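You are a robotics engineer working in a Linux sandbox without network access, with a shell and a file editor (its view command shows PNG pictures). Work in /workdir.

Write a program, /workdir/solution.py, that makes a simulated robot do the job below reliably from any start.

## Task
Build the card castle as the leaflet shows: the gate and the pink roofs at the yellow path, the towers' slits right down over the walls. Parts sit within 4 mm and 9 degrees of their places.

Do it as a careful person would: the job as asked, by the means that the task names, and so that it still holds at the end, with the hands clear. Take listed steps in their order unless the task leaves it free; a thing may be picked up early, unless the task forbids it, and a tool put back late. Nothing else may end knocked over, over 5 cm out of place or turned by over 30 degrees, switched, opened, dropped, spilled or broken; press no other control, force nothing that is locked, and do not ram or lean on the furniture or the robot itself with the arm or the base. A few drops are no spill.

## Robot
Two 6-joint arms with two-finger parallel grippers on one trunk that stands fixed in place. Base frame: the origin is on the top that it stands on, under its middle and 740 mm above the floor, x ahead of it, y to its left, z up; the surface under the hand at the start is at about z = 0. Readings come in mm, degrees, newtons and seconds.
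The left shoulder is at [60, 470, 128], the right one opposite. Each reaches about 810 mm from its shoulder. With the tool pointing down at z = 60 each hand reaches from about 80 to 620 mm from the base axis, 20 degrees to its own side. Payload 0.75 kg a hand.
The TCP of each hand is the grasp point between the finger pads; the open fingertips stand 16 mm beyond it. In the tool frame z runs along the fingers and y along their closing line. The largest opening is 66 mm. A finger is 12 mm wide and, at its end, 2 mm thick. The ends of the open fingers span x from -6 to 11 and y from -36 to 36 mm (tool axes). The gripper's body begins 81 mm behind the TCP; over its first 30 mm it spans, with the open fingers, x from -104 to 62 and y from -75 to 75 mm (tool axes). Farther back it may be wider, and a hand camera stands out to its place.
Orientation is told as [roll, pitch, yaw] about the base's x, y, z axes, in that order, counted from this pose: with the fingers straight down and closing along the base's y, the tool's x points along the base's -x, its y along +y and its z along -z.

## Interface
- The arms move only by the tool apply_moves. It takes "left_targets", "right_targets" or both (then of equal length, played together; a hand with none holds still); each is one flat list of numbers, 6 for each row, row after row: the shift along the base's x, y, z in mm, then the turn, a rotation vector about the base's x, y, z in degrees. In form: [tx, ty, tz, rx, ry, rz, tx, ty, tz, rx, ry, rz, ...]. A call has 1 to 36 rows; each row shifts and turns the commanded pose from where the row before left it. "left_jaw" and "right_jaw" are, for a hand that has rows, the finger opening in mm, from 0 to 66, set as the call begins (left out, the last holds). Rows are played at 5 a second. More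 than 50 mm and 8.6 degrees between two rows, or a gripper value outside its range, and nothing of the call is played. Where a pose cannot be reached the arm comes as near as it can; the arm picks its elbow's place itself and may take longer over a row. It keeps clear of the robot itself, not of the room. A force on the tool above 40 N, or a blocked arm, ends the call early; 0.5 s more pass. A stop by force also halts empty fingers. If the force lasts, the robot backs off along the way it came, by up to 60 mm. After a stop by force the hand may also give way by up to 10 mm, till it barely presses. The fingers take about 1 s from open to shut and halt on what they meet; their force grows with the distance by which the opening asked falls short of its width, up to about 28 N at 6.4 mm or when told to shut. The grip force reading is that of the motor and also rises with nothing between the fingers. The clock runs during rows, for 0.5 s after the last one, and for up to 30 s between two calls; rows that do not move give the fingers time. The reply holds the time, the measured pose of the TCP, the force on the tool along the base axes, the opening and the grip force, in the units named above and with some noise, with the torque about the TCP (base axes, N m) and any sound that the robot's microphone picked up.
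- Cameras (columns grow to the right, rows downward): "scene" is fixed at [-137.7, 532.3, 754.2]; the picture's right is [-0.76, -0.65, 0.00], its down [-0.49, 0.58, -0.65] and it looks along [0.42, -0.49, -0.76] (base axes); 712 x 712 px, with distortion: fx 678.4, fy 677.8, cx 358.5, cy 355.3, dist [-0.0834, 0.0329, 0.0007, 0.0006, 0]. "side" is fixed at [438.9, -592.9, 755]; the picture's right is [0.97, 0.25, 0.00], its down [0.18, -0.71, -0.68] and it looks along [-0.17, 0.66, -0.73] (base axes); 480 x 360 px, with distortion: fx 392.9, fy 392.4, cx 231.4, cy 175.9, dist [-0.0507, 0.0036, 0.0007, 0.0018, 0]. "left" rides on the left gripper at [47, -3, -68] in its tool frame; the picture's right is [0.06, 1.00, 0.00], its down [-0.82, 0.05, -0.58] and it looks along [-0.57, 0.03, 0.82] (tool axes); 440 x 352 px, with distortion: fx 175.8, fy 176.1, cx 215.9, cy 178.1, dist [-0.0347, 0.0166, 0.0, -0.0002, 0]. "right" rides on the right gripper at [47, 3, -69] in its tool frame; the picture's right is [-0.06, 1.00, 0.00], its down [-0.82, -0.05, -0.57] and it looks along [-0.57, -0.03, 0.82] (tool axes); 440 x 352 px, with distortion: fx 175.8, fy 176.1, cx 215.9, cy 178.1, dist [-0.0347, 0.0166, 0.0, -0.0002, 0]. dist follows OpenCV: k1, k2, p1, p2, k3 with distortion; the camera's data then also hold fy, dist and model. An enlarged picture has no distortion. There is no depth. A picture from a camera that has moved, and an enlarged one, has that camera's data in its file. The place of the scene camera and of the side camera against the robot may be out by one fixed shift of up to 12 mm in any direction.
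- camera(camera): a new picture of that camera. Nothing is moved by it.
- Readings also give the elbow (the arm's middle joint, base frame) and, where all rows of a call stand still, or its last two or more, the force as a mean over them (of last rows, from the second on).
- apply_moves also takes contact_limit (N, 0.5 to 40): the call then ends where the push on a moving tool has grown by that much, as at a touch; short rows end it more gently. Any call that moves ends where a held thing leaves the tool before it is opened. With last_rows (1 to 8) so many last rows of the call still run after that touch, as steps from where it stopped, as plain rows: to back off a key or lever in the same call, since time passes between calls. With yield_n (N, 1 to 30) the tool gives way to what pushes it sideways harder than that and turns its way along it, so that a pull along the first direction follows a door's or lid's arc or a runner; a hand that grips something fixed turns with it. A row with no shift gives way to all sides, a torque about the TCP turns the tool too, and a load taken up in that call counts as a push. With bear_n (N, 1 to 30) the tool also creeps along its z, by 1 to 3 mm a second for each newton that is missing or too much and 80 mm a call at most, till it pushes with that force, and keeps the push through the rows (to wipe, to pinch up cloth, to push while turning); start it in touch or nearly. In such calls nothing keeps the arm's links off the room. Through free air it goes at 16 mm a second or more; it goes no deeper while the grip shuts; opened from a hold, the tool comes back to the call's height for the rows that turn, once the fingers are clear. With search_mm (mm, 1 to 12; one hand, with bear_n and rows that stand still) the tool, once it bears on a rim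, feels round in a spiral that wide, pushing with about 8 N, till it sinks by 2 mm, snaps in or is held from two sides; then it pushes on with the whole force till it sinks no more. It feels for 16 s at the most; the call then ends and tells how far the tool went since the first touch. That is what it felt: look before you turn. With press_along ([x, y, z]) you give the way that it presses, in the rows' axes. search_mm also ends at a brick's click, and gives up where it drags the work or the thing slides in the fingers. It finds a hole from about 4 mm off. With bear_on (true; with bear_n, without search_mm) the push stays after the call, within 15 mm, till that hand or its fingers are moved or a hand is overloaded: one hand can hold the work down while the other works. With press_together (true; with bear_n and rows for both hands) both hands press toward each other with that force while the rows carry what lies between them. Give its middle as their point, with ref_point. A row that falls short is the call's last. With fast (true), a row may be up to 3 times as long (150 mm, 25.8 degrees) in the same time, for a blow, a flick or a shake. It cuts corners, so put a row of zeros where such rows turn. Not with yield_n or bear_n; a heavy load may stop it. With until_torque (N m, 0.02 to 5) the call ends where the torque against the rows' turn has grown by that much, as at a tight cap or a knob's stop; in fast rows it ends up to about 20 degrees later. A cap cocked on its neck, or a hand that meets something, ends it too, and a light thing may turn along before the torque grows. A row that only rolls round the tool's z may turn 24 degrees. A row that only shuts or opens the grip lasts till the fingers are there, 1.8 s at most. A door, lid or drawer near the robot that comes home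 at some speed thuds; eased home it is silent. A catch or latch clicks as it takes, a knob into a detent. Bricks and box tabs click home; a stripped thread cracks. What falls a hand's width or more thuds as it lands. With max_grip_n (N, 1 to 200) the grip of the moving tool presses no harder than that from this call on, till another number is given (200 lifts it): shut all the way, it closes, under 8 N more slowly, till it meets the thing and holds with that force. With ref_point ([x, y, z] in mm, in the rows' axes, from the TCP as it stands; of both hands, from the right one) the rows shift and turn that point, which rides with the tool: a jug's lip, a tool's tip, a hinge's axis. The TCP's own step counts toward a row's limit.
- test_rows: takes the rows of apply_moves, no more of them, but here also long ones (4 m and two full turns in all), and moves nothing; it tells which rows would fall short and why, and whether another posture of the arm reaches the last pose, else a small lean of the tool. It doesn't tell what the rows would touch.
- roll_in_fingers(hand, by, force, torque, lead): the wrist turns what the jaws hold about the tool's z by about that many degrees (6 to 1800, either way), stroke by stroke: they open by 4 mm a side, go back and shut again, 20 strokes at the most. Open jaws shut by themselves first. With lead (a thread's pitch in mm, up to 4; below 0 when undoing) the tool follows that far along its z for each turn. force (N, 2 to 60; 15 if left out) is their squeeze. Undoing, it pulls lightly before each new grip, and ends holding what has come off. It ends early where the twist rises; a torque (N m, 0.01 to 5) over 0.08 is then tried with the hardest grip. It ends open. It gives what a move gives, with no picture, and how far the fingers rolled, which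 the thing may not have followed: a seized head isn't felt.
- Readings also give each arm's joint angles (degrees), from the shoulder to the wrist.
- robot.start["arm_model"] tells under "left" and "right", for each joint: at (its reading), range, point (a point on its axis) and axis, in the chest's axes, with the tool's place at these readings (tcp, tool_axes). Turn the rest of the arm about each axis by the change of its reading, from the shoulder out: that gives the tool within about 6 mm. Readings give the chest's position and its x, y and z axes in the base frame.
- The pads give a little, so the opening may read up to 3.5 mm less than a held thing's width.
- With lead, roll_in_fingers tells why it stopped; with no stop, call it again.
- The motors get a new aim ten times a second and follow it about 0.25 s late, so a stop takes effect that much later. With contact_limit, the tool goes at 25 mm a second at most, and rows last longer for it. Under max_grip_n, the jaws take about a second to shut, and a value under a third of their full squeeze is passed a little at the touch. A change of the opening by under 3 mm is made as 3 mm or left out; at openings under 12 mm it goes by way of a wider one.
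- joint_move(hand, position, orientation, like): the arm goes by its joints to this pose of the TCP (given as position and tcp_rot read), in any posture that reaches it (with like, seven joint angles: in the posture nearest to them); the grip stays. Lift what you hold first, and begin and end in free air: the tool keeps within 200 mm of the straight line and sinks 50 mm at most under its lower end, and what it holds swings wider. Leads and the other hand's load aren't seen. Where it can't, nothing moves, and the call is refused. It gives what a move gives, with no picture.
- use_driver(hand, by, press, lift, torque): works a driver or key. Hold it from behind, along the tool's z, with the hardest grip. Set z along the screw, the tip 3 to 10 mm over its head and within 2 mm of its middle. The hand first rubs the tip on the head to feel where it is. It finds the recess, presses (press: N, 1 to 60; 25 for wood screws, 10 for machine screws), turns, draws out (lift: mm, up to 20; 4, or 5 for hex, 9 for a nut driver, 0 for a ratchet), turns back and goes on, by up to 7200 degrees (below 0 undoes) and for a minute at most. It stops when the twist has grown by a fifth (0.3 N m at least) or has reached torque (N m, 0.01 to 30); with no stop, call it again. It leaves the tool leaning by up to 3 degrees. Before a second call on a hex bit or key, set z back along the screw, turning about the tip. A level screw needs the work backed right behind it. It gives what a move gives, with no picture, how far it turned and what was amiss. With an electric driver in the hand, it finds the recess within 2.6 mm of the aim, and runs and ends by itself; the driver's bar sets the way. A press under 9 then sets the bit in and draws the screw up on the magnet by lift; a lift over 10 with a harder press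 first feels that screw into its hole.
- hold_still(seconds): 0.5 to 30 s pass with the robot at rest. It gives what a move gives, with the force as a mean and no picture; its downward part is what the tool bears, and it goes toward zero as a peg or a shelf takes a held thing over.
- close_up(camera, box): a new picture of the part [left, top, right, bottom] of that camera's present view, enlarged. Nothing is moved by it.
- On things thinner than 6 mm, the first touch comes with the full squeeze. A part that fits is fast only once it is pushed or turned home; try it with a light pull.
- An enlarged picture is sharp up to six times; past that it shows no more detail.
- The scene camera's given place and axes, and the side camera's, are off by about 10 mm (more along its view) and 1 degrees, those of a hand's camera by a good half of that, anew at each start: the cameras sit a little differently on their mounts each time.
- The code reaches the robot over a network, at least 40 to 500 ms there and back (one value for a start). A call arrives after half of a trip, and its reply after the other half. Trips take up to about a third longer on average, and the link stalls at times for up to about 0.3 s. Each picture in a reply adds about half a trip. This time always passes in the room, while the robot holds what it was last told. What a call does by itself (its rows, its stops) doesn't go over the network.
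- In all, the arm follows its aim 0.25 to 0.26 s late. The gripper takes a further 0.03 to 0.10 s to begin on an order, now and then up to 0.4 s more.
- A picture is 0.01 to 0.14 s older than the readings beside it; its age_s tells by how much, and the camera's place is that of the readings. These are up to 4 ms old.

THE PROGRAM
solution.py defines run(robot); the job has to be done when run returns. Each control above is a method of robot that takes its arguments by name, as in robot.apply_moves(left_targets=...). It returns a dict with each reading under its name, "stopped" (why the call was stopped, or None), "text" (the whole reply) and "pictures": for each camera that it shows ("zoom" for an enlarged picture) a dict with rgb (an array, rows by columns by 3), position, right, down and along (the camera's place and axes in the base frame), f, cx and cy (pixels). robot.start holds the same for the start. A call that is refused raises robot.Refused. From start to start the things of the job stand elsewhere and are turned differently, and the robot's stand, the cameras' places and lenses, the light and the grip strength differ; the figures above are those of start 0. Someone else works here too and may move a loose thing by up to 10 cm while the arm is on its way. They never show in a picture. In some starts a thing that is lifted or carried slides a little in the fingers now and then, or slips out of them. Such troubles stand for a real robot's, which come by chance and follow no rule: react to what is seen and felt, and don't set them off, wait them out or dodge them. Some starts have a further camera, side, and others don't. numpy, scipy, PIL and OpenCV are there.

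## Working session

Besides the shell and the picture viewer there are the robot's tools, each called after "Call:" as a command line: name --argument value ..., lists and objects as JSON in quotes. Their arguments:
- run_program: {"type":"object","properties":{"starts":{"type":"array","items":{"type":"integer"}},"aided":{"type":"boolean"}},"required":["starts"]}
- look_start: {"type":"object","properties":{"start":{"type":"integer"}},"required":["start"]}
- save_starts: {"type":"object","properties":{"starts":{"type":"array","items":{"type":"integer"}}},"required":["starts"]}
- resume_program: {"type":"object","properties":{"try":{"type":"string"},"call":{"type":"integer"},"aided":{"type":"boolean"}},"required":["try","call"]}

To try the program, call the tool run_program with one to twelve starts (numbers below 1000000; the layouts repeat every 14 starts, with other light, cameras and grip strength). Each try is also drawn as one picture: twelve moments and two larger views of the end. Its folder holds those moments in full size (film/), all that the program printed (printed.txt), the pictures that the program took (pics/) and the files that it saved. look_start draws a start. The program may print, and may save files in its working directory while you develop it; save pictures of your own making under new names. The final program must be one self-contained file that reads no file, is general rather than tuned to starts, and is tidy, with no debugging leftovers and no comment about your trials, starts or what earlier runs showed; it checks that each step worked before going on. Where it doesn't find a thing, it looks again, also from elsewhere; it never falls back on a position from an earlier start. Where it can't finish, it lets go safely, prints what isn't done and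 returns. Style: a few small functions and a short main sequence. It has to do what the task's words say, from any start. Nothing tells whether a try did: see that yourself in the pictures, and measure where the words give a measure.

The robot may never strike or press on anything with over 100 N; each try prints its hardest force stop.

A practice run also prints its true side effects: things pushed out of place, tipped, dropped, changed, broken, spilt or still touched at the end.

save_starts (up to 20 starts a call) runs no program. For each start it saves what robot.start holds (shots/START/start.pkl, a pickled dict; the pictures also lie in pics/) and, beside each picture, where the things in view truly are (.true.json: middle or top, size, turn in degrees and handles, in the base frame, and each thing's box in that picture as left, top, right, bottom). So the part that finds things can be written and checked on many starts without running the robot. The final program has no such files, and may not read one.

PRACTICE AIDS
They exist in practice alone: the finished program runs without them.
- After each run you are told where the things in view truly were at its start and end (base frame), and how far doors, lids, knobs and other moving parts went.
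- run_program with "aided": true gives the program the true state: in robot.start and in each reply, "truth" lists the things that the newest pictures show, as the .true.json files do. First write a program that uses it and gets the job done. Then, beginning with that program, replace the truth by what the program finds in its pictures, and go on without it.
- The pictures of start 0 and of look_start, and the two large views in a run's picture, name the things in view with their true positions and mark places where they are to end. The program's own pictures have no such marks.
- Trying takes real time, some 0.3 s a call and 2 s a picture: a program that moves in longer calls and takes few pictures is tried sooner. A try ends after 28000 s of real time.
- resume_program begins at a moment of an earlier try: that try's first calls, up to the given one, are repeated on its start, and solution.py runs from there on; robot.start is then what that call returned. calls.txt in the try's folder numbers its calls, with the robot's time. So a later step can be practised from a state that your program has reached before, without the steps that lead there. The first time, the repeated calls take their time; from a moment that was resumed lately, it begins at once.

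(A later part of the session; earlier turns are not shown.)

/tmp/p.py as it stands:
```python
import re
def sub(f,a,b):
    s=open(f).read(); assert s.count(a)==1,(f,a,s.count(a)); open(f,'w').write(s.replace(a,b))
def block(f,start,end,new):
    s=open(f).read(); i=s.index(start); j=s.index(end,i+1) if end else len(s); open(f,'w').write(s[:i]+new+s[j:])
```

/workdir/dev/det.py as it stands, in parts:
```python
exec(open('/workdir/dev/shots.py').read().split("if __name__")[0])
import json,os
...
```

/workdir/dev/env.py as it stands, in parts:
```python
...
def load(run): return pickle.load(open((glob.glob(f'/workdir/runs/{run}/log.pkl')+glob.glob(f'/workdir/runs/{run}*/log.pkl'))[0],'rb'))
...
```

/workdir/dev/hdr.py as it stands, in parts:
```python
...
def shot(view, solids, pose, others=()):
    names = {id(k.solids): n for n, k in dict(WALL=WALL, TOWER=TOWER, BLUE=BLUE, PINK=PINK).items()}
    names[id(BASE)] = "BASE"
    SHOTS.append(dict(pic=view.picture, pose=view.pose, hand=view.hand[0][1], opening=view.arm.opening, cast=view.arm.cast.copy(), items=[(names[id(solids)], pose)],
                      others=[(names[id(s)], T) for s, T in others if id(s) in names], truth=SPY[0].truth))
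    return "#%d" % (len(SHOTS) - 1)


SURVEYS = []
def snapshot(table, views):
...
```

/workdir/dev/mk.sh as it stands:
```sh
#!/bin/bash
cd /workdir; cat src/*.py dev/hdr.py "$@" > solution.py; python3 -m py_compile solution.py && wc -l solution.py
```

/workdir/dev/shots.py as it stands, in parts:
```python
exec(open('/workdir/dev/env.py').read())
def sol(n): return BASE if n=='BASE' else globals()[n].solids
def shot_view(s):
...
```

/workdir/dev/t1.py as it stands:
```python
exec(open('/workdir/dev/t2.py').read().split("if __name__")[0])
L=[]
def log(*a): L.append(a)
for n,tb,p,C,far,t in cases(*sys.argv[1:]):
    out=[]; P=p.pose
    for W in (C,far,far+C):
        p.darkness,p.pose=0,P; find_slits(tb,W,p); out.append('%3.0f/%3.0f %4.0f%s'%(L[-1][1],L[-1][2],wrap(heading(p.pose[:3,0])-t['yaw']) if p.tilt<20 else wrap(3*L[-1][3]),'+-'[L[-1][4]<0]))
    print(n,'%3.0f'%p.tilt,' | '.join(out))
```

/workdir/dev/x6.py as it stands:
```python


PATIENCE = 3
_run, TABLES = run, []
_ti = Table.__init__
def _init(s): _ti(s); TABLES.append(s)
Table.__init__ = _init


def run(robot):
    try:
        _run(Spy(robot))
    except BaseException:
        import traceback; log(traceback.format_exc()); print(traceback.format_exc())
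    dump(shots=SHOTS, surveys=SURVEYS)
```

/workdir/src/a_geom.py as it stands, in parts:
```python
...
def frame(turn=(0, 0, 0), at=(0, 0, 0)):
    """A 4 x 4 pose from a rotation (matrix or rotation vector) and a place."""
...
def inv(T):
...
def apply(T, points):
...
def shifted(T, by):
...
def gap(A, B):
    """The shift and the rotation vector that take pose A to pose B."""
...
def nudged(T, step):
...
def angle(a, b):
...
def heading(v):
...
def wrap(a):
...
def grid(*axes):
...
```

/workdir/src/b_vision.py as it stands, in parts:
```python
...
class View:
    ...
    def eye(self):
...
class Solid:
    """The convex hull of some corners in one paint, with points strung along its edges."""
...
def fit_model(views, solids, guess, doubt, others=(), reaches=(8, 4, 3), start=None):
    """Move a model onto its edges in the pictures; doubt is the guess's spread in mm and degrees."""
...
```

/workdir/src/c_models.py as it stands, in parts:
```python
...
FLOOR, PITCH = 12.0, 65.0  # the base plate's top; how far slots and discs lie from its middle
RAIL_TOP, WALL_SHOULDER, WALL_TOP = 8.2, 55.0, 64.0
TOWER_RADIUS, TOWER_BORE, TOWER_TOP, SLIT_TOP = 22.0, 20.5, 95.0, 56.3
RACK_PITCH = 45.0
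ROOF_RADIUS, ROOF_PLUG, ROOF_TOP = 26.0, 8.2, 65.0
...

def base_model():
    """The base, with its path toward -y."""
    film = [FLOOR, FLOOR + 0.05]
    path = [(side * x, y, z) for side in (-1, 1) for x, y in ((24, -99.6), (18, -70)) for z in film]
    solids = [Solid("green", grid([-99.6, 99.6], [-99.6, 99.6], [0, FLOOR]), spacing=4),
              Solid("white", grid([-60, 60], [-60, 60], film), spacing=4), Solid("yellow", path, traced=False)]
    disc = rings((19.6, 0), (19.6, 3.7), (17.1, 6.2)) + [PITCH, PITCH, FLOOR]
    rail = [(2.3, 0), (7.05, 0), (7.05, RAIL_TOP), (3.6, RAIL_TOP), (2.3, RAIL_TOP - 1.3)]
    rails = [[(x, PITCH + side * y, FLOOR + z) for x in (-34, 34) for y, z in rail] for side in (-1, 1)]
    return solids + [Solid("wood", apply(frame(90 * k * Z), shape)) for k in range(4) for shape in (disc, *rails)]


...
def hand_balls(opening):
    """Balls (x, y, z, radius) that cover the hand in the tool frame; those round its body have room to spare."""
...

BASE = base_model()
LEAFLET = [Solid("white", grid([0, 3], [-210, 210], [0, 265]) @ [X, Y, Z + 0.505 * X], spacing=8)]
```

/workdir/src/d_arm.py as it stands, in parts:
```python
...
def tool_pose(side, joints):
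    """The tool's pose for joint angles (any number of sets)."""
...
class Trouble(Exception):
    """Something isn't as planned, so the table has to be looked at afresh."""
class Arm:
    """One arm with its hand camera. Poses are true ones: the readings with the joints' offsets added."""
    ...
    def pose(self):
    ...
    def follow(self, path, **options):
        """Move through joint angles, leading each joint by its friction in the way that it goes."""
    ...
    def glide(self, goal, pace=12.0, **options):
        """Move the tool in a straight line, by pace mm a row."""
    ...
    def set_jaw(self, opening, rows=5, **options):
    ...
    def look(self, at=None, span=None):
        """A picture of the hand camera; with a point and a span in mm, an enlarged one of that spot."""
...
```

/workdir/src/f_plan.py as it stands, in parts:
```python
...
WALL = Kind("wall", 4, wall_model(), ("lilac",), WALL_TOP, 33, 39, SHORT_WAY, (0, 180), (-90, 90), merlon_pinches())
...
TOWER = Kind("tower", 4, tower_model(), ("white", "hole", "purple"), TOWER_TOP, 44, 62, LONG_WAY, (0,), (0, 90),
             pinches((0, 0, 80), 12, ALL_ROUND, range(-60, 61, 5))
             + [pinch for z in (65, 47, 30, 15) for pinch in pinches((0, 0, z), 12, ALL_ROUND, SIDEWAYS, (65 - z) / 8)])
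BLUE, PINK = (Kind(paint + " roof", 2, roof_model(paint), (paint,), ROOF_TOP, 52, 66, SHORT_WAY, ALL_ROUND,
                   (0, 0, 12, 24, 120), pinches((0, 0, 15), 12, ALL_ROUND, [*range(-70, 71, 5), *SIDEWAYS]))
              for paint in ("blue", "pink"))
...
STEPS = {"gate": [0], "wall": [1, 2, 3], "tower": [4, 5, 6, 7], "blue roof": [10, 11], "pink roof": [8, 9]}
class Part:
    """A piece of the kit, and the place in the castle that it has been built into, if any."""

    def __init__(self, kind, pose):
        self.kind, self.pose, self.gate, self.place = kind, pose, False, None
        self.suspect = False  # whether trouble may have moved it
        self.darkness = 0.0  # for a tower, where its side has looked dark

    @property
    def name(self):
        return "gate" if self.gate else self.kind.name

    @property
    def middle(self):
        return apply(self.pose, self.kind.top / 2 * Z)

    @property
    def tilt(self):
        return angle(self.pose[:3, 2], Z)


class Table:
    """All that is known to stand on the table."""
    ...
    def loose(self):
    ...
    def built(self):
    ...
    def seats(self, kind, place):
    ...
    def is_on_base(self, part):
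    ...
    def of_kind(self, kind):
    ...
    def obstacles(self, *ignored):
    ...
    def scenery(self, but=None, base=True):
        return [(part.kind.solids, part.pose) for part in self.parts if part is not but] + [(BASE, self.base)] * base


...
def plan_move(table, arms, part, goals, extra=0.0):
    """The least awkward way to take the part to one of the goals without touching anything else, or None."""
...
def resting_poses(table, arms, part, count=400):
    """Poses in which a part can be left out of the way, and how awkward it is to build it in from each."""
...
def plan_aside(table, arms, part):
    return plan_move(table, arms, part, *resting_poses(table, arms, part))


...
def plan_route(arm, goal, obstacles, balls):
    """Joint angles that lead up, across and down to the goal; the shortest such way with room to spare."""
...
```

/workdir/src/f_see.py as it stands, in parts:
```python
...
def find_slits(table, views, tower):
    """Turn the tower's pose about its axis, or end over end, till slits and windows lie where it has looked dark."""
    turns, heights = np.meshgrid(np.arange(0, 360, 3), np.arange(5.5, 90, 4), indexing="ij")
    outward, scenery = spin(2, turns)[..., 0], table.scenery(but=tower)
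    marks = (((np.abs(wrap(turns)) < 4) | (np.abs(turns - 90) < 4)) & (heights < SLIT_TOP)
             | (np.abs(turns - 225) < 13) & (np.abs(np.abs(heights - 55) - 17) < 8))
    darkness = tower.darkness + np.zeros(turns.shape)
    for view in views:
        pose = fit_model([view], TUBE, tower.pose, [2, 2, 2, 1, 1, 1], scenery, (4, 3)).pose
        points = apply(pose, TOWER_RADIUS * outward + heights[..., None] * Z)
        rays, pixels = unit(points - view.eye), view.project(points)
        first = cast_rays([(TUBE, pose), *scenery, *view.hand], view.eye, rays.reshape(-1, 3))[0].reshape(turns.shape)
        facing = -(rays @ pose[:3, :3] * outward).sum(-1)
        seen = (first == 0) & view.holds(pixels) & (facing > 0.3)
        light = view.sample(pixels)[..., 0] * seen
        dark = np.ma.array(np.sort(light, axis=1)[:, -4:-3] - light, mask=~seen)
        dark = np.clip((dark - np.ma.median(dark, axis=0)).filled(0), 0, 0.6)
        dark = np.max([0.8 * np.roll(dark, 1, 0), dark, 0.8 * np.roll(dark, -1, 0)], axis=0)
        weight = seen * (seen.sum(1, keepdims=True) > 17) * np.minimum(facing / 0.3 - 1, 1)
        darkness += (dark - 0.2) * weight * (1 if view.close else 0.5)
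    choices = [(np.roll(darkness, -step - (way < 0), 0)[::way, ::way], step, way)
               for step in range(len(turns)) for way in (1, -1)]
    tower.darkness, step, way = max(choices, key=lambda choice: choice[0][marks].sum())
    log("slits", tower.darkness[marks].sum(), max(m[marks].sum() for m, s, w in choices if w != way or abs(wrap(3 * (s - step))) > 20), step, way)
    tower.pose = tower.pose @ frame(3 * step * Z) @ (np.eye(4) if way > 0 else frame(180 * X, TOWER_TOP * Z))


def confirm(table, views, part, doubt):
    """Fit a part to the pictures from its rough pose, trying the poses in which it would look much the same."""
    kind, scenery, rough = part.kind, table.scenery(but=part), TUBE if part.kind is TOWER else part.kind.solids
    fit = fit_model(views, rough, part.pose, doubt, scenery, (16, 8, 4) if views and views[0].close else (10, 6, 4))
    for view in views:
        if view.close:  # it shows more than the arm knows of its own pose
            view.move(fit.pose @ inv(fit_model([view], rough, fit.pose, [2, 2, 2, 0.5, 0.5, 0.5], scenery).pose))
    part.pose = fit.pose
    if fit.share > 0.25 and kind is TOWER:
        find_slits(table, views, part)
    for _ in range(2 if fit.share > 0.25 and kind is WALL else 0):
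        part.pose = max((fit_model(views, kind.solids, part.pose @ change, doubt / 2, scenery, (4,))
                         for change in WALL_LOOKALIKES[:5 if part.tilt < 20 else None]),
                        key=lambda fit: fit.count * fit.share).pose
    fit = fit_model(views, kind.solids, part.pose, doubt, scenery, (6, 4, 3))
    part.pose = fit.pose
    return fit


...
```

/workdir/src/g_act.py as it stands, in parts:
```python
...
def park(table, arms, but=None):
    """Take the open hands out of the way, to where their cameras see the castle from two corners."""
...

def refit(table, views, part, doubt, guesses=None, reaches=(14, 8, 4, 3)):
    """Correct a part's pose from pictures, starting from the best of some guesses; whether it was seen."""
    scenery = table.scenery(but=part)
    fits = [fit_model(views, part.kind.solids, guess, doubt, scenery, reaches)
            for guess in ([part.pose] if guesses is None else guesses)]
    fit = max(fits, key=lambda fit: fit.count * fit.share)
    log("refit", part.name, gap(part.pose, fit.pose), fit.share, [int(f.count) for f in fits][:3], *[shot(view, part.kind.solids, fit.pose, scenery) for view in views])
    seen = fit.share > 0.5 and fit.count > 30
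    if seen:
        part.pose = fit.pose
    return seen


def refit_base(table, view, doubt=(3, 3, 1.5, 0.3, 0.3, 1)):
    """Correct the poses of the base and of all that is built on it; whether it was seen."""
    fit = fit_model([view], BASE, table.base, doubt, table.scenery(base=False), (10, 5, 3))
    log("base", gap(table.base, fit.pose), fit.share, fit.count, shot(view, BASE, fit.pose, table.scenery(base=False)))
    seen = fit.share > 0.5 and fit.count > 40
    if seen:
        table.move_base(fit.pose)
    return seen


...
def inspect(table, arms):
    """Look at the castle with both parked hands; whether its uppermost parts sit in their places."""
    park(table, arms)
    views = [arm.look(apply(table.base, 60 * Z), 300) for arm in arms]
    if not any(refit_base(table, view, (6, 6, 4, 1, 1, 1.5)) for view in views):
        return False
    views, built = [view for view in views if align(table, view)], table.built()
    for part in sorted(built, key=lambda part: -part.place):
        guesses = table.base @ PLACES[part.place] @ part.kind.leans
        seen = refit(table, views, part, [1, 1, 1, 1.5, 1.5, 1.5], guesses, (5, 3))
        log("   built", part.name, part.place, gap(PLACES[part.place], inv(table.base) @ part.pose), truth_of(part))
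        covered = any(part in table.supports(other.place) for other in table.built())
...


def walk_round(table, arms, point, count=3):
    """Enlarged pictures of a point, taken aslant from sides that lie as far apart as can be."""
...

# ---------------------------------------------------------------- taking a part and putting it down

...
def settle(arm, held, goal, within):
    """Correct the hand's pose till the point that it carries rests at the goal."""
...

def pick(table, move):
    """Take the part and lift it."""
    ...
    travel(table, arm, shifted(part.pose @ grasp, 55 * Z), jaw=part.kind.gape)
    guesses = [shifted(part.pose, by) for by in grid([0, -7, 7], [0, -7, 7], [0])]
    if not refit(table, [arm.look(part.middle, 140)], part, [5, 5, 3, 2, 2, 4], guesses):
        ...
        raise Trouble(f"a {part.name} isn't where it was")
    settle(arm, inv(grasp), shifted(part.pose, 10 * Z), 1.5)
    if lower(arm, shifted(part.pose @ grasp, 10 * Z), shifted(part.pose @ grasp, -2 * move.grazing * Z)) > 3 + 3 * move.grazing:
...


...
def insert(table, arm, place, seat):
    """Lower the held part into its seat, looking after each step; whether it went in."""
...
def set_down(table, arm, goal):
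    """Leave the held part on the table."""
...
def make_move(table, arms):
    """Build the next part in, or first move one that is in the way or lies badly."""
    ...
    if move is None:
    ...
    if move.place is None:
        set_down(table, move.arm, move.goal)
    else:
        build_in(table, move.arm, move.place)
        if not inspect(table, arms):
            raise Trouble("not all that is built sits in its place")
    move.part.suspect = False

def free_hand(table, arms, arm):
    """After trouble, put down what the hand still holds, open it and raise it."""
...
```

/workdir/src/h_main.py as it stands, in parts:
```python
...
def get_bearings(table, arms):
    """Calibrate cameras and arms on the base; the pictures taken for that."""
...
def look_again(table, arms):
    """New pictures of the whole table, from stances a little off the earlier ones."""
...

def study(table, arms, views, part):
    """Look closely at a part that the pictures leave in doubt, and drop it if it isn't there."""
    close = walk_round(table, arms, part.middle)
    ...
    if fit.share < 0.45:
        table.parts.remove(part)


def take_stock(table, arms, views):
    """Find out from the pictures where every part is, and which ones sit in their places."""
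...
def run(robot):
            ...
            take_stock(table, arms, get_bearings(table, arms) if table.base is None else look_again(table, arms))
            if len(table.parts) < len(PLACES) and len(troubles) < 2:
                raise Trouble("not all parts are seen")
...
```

View /tmp/a.png

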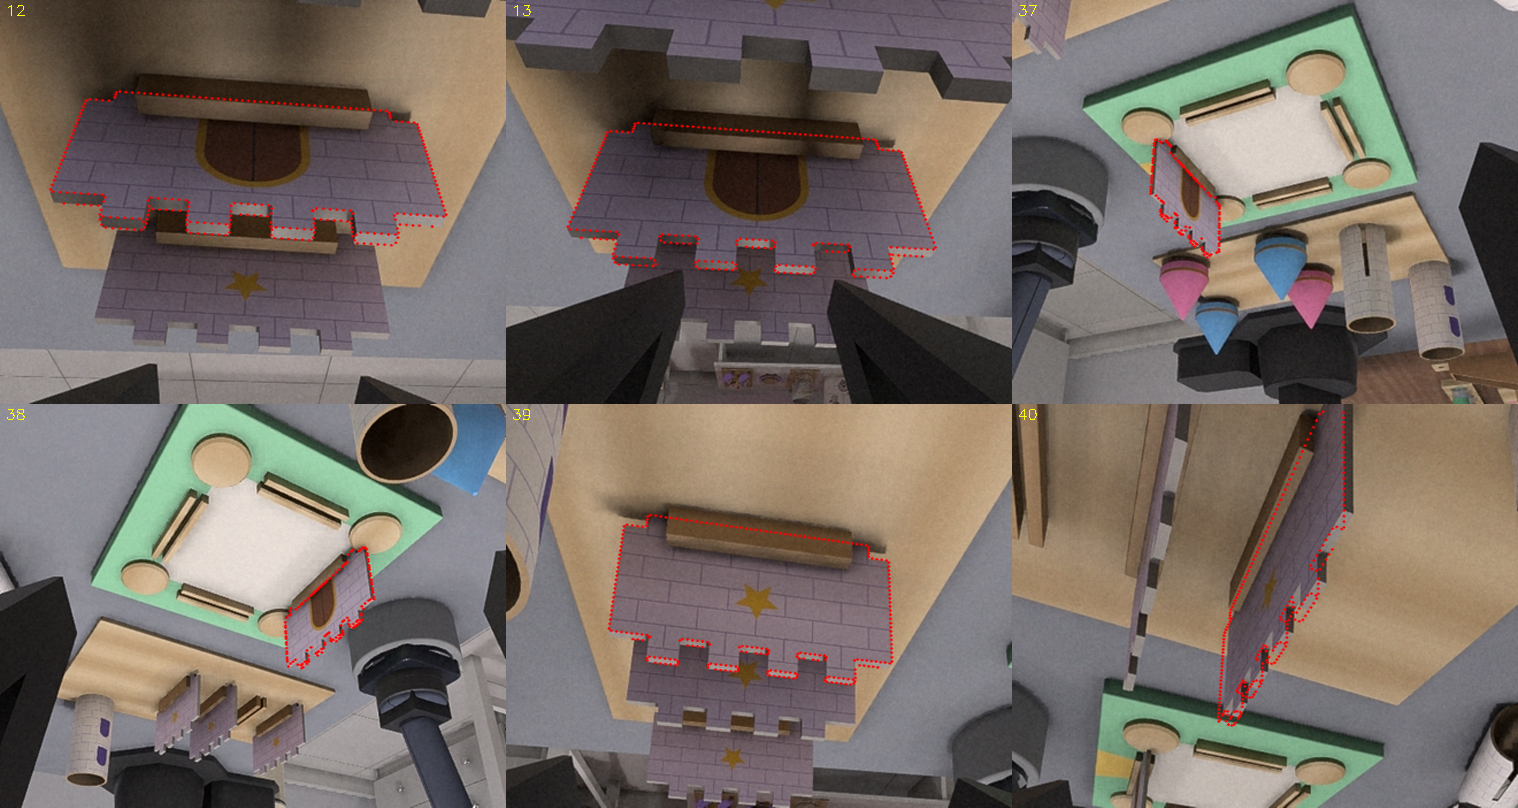

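```bash
cd /workdir; cat > /tmp/e.py <<'EOF'
exec(open('/tmp/p.py').read())
f='src/c_models.py'
sub(f,'''def base_model():''','''def slot_model():
    """The corners of the two rails between which a wall stands, along x."""
    rail = [(2.3, 0), (7.05, 0), (7.05, RAIL_TOP), (3.6, RAIL_TOP), (2.3, RAIL_TOP - 1.3)]
    return np.array([[(x, side * y, z) for x in (-34, 34) for y, z in rail] for side in (-1, 1)])


def base_model():''')
sub(f,'''    rail = [(2.3, 0), (7.05, 0), (7.05, RAIL_TOP), (3.6, RAIL_TOP), (2.3, RAIL_TOP - 1.3)]
    rails = [[(x, PITCH + side * y, FLOOR + z) for x in (-34, 34) for y, z in rail] for side in (-1, 1)]
''','''    rails = slot_model() + [0, PITCH, FLOOR]
''')
sub(f,'''BASE = base_model()
''','''BASE, RACK = base_model(), [Solid("wood", rail) for rail in slot_model()]
''')
sub(f,"RACK_PITCH = 45.0","BOARD, RACK_PITCH = 6.0, 45.0  # the boards' top; how far apart the walls stand in their rack")
f='src/f_plan.py'
sub(f,'''    @property
    def tilt(self):
        return angle(self.pose[:3, 2], Z)
''','''    @property
    def tilt(self):
        return angle(self.pose[:3, 2], Z)

    @property
    def racked(self):
        return self.kind is WALL and self.place is None and self.tilt < 12 and self.pose[2, 3] < FLOOR
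''')
sub(f,'''        return [(part.kind.solids, part.pose) for part in self.parts if part is not but] + [(BASE, self.base)] * base
''','''        """What can hide a part or lie behind it in a picture."""
        racks = [(RACK, frame(heading(part.pose[:, 0]) * Z, [*part.pose[:2, 3], BOARD]))
                 for part in self.parts if part.racked and not self.is_on_base(part)]
        parts = [(part.kind.solids, part.pose) for part in self.parts if part is not but]
        return parts + racks + [(BASE, self.base)] * base
''')
f='src/f_see.py'
sub(f,"    darkness = tower.darkness + np.zeros(turns.shape)\n","    fresh = np.zeros(turns.shape)\n")
sub(f,"        darkness += (dark - 0.2) * weight","        fresh += (dark - 0.2) * weight")
block(f,"    choices = [(np.roll(darkness, -step","\n\ndef confirm",'''    both = np.array([tower.darkness + 0 * fresh, fresh])
    choices = [(np.roll(both, -step - (way < 0), 1)[:, ::way, ::way], step, way)
               for step in range(len(turns)) for way in (1, -1)]
    (old, fresh), step, way = max(choices, key=lambda choice: choice[0][:, marks].sum())
    fine = max(range(-8, 9), key=lambda k: np.roll(np.maximum(fresh, 0) + 0.15 * old, -k, 0)[marks].sum())
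    log("slits", (old + fresh)[marks].sum(), max(m[:, marks].sum() for m, s, w in choices if w != way or abs(wrap(3 * (s - step))) > 20), step, way, fine)
    tower.darkness = old + np.roll(fresh, -fine, 0)
    over = np.eye(4) if way > 0 else frame(180 * X, TOWER_TOP * Z)
    tower.pose = tower.pose @ frame(3 * step * Z) @ over @ frame(3 * fine * Z)
''')
EOF
python3 /tmp/e.py; sed -n '/^def find_slits/,/^def confirm/p' src/f_see.py; grep -n "tilt < \|tilt > " src/*.py | cut -c1-170; python3 dev/t1.py 021 2>&1 | tail -22
```

```text
def find_slits(table, views, tower):
    """Turn the tower's pose about its axis, or end over end, till slits and windows lie where it has looked dark."""
    turns, heights = np.meshgrid(np.arange(0, 360, 3), np.arange(5.5, 90, 4), indexing="ij")
    outward, scenery = spin(2, turns)[..., 0], table.scenery(but=tower)
    marks = (((np.abs(wrap(turns)) < 4) | (np.abs(turns - 90) < 4)) & (heights < SLIT_TOP)
             | (np.abs(turns - 225) < 13) & (np.abs(np.abs(heights - 55) - 17) < 8))
    fresh = np.zeros(turns.shape)
    for view in views:
        pose = fit_model([view], TUBE, tower.pose, [2, 2, 2, 1, 1, 1], scenery, (4, 3)).pose
        points = apply(pose, TOWER_RADIUS * outward + heights[..., None] * Z)
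        rays, pixels = unit(points - view.eye), view.project(points)
        first = cast_rays([(TUBE, pose), *scenery, *view.hand], view.eye, rays.reshape(-1, 3))[0].reshape(turns.shape)
        facing = -(rays @ pose[:3, :3] * outward).sum(-1)
        seen = (first == 0) & view.holds(pixels) & (facing > 0.3)
        light = view.sample(pixels)[..., 0] * seen
        dark = np.ma.array(np.sort(light, axis=1)[:, -4:-3] - light, mask=~seen)
        dark = np.clip((dark - np.ma.median(dark, axis=0)).filled(0), 0, 0.6)
        dark = np.max([0.8 * np.roll(dark, 1, 0), dark, 0.8 * np.roll(dark, -1, 0)], axis=0)
        weight = seen * (seen.sum(1, keepdims=True) > 17) * np.minimum(facing / 0.3 - 1, 1)
        fresh += (dark - 0.2) * weight * (1 if view.close else 0.5)
    both = np.array([tower.darkness + 0 * fresh, fresh])
    choices = [(np.roll(both, -step - (way < 0), 1)[:, ::way, ::way], step, way)
               for step in range(len(turns)) for way in (1, -1)]
    (old, fresh), step, way = max(choices, key=lambda choice: choice[0][:, marks].sum())
    fine = max(range(-8, 9), key=lambda k: np.roll(np.maximum(fresh, 0) + 0.15 * old, -k, 0)[marks].sum())
    log("slits", (old + fresh)[marks].sum(), max(m[:, marks].sum() for m, s, w in choices if w != way or abs(wrap(3 * (s - step))) > 20), step, way, fine)
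    tower.darkness = old + np.roll(fresh, -fine, 0)
    over = np.eye(4) if way > 0 else frame(180 * X, TOWER_TOP * Z)
    tower.pose = tower.pose @ frame(3 * step * Z) @ over @ frame(3 * fine * Z)


def confirm(table, views, part, doubt):
src/f_plan.py:84:        return self.kind is WALL and self.place is None and self.tilt < 12 and self.pose[2, 3] < FLOOR
src/f_plan.py:286:        if part.kind is not WALL or part.tilt > 12:
src/f_see.py:170:                         for change in WALL_LOOKALIKES[:5 if part.tilt < 20 else None]),
src/f_see.py:202:                if part.kind is WALL is kind and part.place is None and part.tilt < 9 and part not in tried:
src/f_see.py:212:        if wall.tilt < 12:  # leaning against another wall
src/f_see.py:228:            doubt = [10, 10, 3, 1.5, 1.5, 15] if kind is WALL and part.tilt < 10 else [10, 10, 10, 15, 15, 15]
src/f_see.py:230:            good = fit.share > (0.48 if kind is WALL and part.tilt < 10 else 0.58) and fit.count > 60 and not overlaps(table, part)
src/f_see.py:234:                if kind is TOWER or fit.share < 0.6 or part.tilt > 30 or table.is_on_base(part):
/021_start0   0  46/ 11    2+ |   0/  0  -25+ |  46/ 11   -4+
/021_start0   0  61/ 21    3+ |   8/  2   -3+ |  67/ 24    3+
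/021_start0   0  30/ 27   -0+ |   6/  1   -6+ |  35/ 23   -0+
/021_start0  90  52/ 40    0+ |  52/ 27    0+ | 105/ 67    0+
/021_start0   0  47/  9   -4+ |  17/  1   -1+ |  64/ 10   -4+
/021_start0   0  54/  3   -0+ |   9/  6   -0+ |  63/  6   -0+
021_start13   0  36/  5   -1+ |   5/  5   -1+ |  41/ -4   -1+
021_start13   0  25/ -0   -4+ |   5/  1   -1+ |  30/  0   -4+
021_start13   0  25/ 11   -5+ |   1/  0    1+ |  26/ 11   -2+
021_start13  89  46/ 31    0+ |  46/ 38    0+ |  91/ 69    0+
/021_start2   1  53/ 13    1+ |   0/  0   -2+ |  53/ 11    1+
/021_start2   1  34/ -3    0+ |  27/  5    0+ |  61/  0    0+
/021_start2  76  35/ 15    0+ |  48/ 29    0+ |  82/ 44    0+
/021_start2  89  71/ 18    0+ |  81/ 14    0+ | 153/ 30    0+
/021_start7   1  30/  1   -3+ |  37/  3   -0+ |  67/  7   -0+
/021_start7   0  56/ 12   -3+ |  16/  3    0+ |  71/ 12   -3+
/021_start7   1  73/ 17    0+ |  17/  2    0+ |  89/ 17    0+
/021_start7  89  40/ 40    3+ |  32/ 25  -90+ |  72/ 65  -87+
```

```bash
cd /workdir; cat > /tmp/e.py <<'EOF'
exec(open('/tmp/p.py').read())
f='src/g_act.py'
block(f,"def refit(table","\n\ndef refit_base",'''def refit(table, views, part, doubt, guesses=None, reaches=(14, 8, 4, 3), restarts=0, enough=0.5):
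    """Correct a part's pose from pictures, starting from the best of some guesses; whether it was seen."""
    scenery, steps = table.scenery(but=part), [np.zeros(6), *table.rng.normal(0, doubt, (restarts, 6))]
    fits = [fit_model(views, part.kind.solids, guess, doubt, scenery, reaches, nudged(guess, step))
            for guess in ([part.pose] if guesses is None else guesses) for step in steps]
    fit = max(fits, key=lambda fit: fit.count * fit.share)
    log("refit", part.name, gap(part.pose, fit.pose), fit.share, [int(f.count) for f in fits][:3], *[shot(view, part.kind.solids, fit.pose, scenery) for view in views])
    seen = fit.share > enough and fit.count > 30
    if seen:
        part.pose = fit.pose
    return seen
''')
sub(f,"guesses, (5, 3))\n","guesses, (5, 3), enough=0.35)\n")
block(f,"    guesses = [shifted(part.pose, by) for by in grid([0, -7","    settle(arm, inv(grasp), shifted(part.pose, 10 * Z), 1.5)",'''    spot(table, arm, part)
    arm.glide(shifted(part.pose @ grasp, 12 * Z), 8)
    settle(arm, inv(grasp), shifted(part.pose, 12 * Z), 1.5)
    spot(table, arm, part)
''')
sub(f,'''def pick(table, move):''','''def spot(table, arm, part):
    """Correct the pose of a part that lies under the hand."""
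    if not refit(table, [arm.look(part.middle, 140)], part, [5, 5, 3, 3, 3, 4], restarts=12):
        raise Trouble(f"a {part.name} isn't where it was")


def pick(table, move):''')
sub(f,'''        set_down(table, move.arm, move.goal)
    else:''','''        set_down(table, move.arm, move.goal)
        move.part.suspect, move.part.moves = False, move.part.moves + 1
        if not study(table, arms, [], move.part):
            raise Trouble(f"the {move.part.name} didn't stay where it was put")
    else:''')
s=open('src/h_main.py').read(); i=s.index("def study("); j=s.index("def take_stock"); st=s[i:j]; open('src/h_main.py','w').write(s[:i]+s[j:])
st=st.replace('''and drop it if it isn't there."""''','''and forget it if it isn't there; whether it is."""').''').replace('"""\').','"""').replace('''        table.parts.remove(part)
''','''        table.parts.remove(part)
    return part in table.parts
''')
sub(f,"# ---------------------------------------------------------------- taking a part",st+"# ---------------------------------------------------------------- taking a part")
f='src/f_plan.py'
sub(f,'''        self.darkness = 0.0''','''        self.moves = 0  # how often it has been put aside
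        self.darkness = 0.0''')
sub(f,'''    return plan_move(table, arms, part, *resting_poses(table, arms, part))''','''    return plan_move(table, arms, part, *resting_poses(table, arms, part)) if part.moves < 5 else None''')
sub(f,"        if part.kind is not WALL or part.tilt > 12:","        if not part.racked:")
sub('src/h_main.py',"and len(troubles) < 2:","and troubles.count(len(table.built())) < 3:")
sub('src/f_see.py',"if part.kind is WALL is kind and part.place is None and part.tilt < 9 and part not in tried:","if kind is WALL and part.racked and part not in tried:")
sub('dev/x6.py','names[id(BASE)] = "BASE"','names[id(BASE)] = "BASE"; names[id(RACK)] = "RACK"')
sub('dev/shots.py',"return BASE if n=='BASE'","return globals()[n] if n in('BASE','RACK')")
EOF
python3 /tmp/e.py; sed -n '/^def study/,/^# ---/p' src/g_act.py
cat > dev/x7.py <<'EOF'


def drop_on_way(table, arm, goal, rng, share):
    balls = np.r_[hand_balls(arm.opening), np.insert(apply(arm.held, arm.part.kind.coarse), 3, 3.0, axis=1)]
    route = [arm.joints, *plan_route(arm, goal, table.obstacles(arm.part), balls)]
    dense = np.concatenate([np.linspace(a, b, int(np.abs(a - b).max() / 4) + 2)[1:] for a, b in zip(route, route[1:])])
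    way = np.r_[0, np.cumsum(np.linalg.norm(np.diff(tool_pose(arm.side, dense)[:, :3, 3], axis=0), axis=1))]
    k = min(np.searchsorted(way, share * way[-1]), len(dense) - 1)
    arm.follow(dense[:k + 1])
    part = arm.part
    where = apply(arm.pose @ arm.held, part.kind.top / 2 * Z)
    log("DROP", part.name, where, share)
    arm.follow([*dense[k:k + 3], dense[min(k + 2, len(dense) - 1)]], jaw=min(66, arm.opening + 14))
    arm.set_jaw(min(66, arm.opening + 14), rows=2)
    arm.part = None
    return where


def _drops(robot):
    table, arms = Table(), [Arm(robot, name) for name in ("left", "right")]
    take_stock(table, arms, get_bearings(table, arms))
    rng = np.random.default_rng(int(abs(table.base[0, 3]) * 1000))
    for _ in range(rng.choice([0, 1, 1, 2, 2])):
        make_move(table, arms)
    todo = [p for p in table.loose() if p.kind is WALL]
    for kind, n in ((TOWER, 1), (BLUE, 1), (PINK, 1)):
        todo += [p for p in table.of_kind(kind) if p.tilt < 30][:n]
    places = []
    for n, part in enumerate(todo):
        try:
            free = [p for p in STEPS["wall" if part.kind is WALL else part.name] if p not in [q.place for q in table.parts]]
            move = plan_move(table, arms, part, table.seats(part.kind, rng.choice(free)))
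            if move is None:
                continue
            park(table, arms, but=move.arm)
            pick(table, move)
            share = [rng.uniform(0.85, 1), rng.uniform(0.25, 0.6), rng.uniform(0, 0.2), rng.uniform(0.3, 0.8)][n] if part.kind is WALL else rng.uniform(0.1, 0.8)
            where = drop_on_way(table, move.arm, shifted(move.goal, (part.kind.entry + 15) * Z) @ move.grasp, rng, share)
            places.append((part.name, where))
            table.parts.remove(part)
            free_hand(table, arms, move.arm)
        except (Trouble, robot.Refused) as trouble:
            log("!! TROUBLE", trouble)
            for arm in arms:
                with contextlib.suppress(Trouble, robot.Refused):
                    free_hand(table, arms, arm)
    log("survey", snapshot(table, look_again(table, arms)))
    SURVEYS[-1]["drops"] = places
    for name, where in places:
        if name in ("wall", "gate"):
            T = [t for t in SURVEYS[-1]["truth"] if t["name"].endswith("wall") or "gate" in t["name"]]
            t = min(T, key=lambda t: np.linalg.norm((t["centre"] - where)[:2]))
            try:
                log("close", t["centre"], *[shot(view, WALL.solids, frame(at=t["centre"]), table.scenery()) for view in walk_round(table, arms, np.array(t["centre"]))])
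            except Trouble as trouble:
                log("!! TROUBLE", trouble)


_run = _drops
EOF
dev/mk.sh dev/x6.py dev/x7.py; python3 - <<'EOF'
import pickle
d=pickle.load(open('/workdir/runs/021_start7/log.pkl','rb'))
print({t['name'] for t in d['surveys'][1]['truth']}); print(d['surveys'][1]['truth'][:3])
EOF
```

```text
def study(table, arms, views, part):
    """Look closely at a part that the pictures leave in doubt, and forget it if it isn't there; whether it is."""
    close = walk_round(table, arms, part.middle)
    for view in close if table.is_on_base(part) else []:
        align(table, view)
    views += close
    part.darkness = part.darkness * (not part.suspect)
    before = part.pose  # dev
    fit = confirm(table, close or views_of(views, part.middle), part, np.array([8, 8, 8, 8, 8, 8]))
    log("study", part.name, part.middle.round(), gap(before, fit.pose), fit.share, *[shot(view, part.kind.solids, fit.pose, table.scenery(but=part)) for view in close])
    part.suspect = False
    if fit.share < 0.45:
        table.parts.remove(part)
    return part in table.parts


# ---------------------------------------------------------------- taking a part and putting it down
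1808 solution.py
{'slit tower', 'pink tower roof', 'gate wall', 'castle base', 'wall board', 'castle leaflet', 'tower board', 'blue tower roof', 'castle wall'}
[{'name': 'castle base', 'centre': [192.0, 28.0, 10.0], 'size': [200.0, 200.0, 20.0], 'yaw': 79.0, 'tilt': 0, 'foot_top_z': [0.0, 20.0]}, {'name': 'gate wall', 'centre': [256.0, 16.0, 44.0], 'size': [106.0, 3.0, 64.0], 'yaw': 79.0, 'tilt': 0, 'foot_top_z': [12.0, 76.0]}, {'name': 'slit tower', 'centre': [101.0, -330.0, 48.0], 'size': [44.0, 44.0, 95.0], 'yaw': 141.0, 'tilt': 0, 'foot_top_z': [0.0, 95.0]}]Traceback (most recent call last):
  File "/tmp/e.py", line 47, in <module>
    sub('dev/x6.py','names[id(BASE)] = "BASE"','names[id(BASE)] = "BASE"; names[id(RACK)] = "RACK"')
    ~~~^^^^^^^^^^^^^^^^^^^^^^^^^^^^^^^^^^^^^^^^^^^^^^^^^^^^^^^^^^^^^^^^^^^^^^^^^^^^^^^^^^^^^^^^^^^^^
  File "<string>", line 3, in sub
AssertionError: ('dev/x6.py', 'names[id(BASE)] = "BASE"', 0)
```

```bash
cd /workdir; grep -l 'names\[id(BASE)\]' dev/*.py; python3 - <<'EOF'
exec(open('/tmp/p.py').read())
sub('dev/hdr.py','names[id(BASE)] = "BASE"','names[id(BASE)] = "BASE"; names[id(RACK)] = "RACK"')
sub('dev/shots.py',"return BASE if n=='BASE'","return globals()[n] if n in('BASE','RACK')")
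EOF
dev/mk.sh dev/x6.py dev/x7.py
```

```text
dev/hdr.py
1808 solution.py
```

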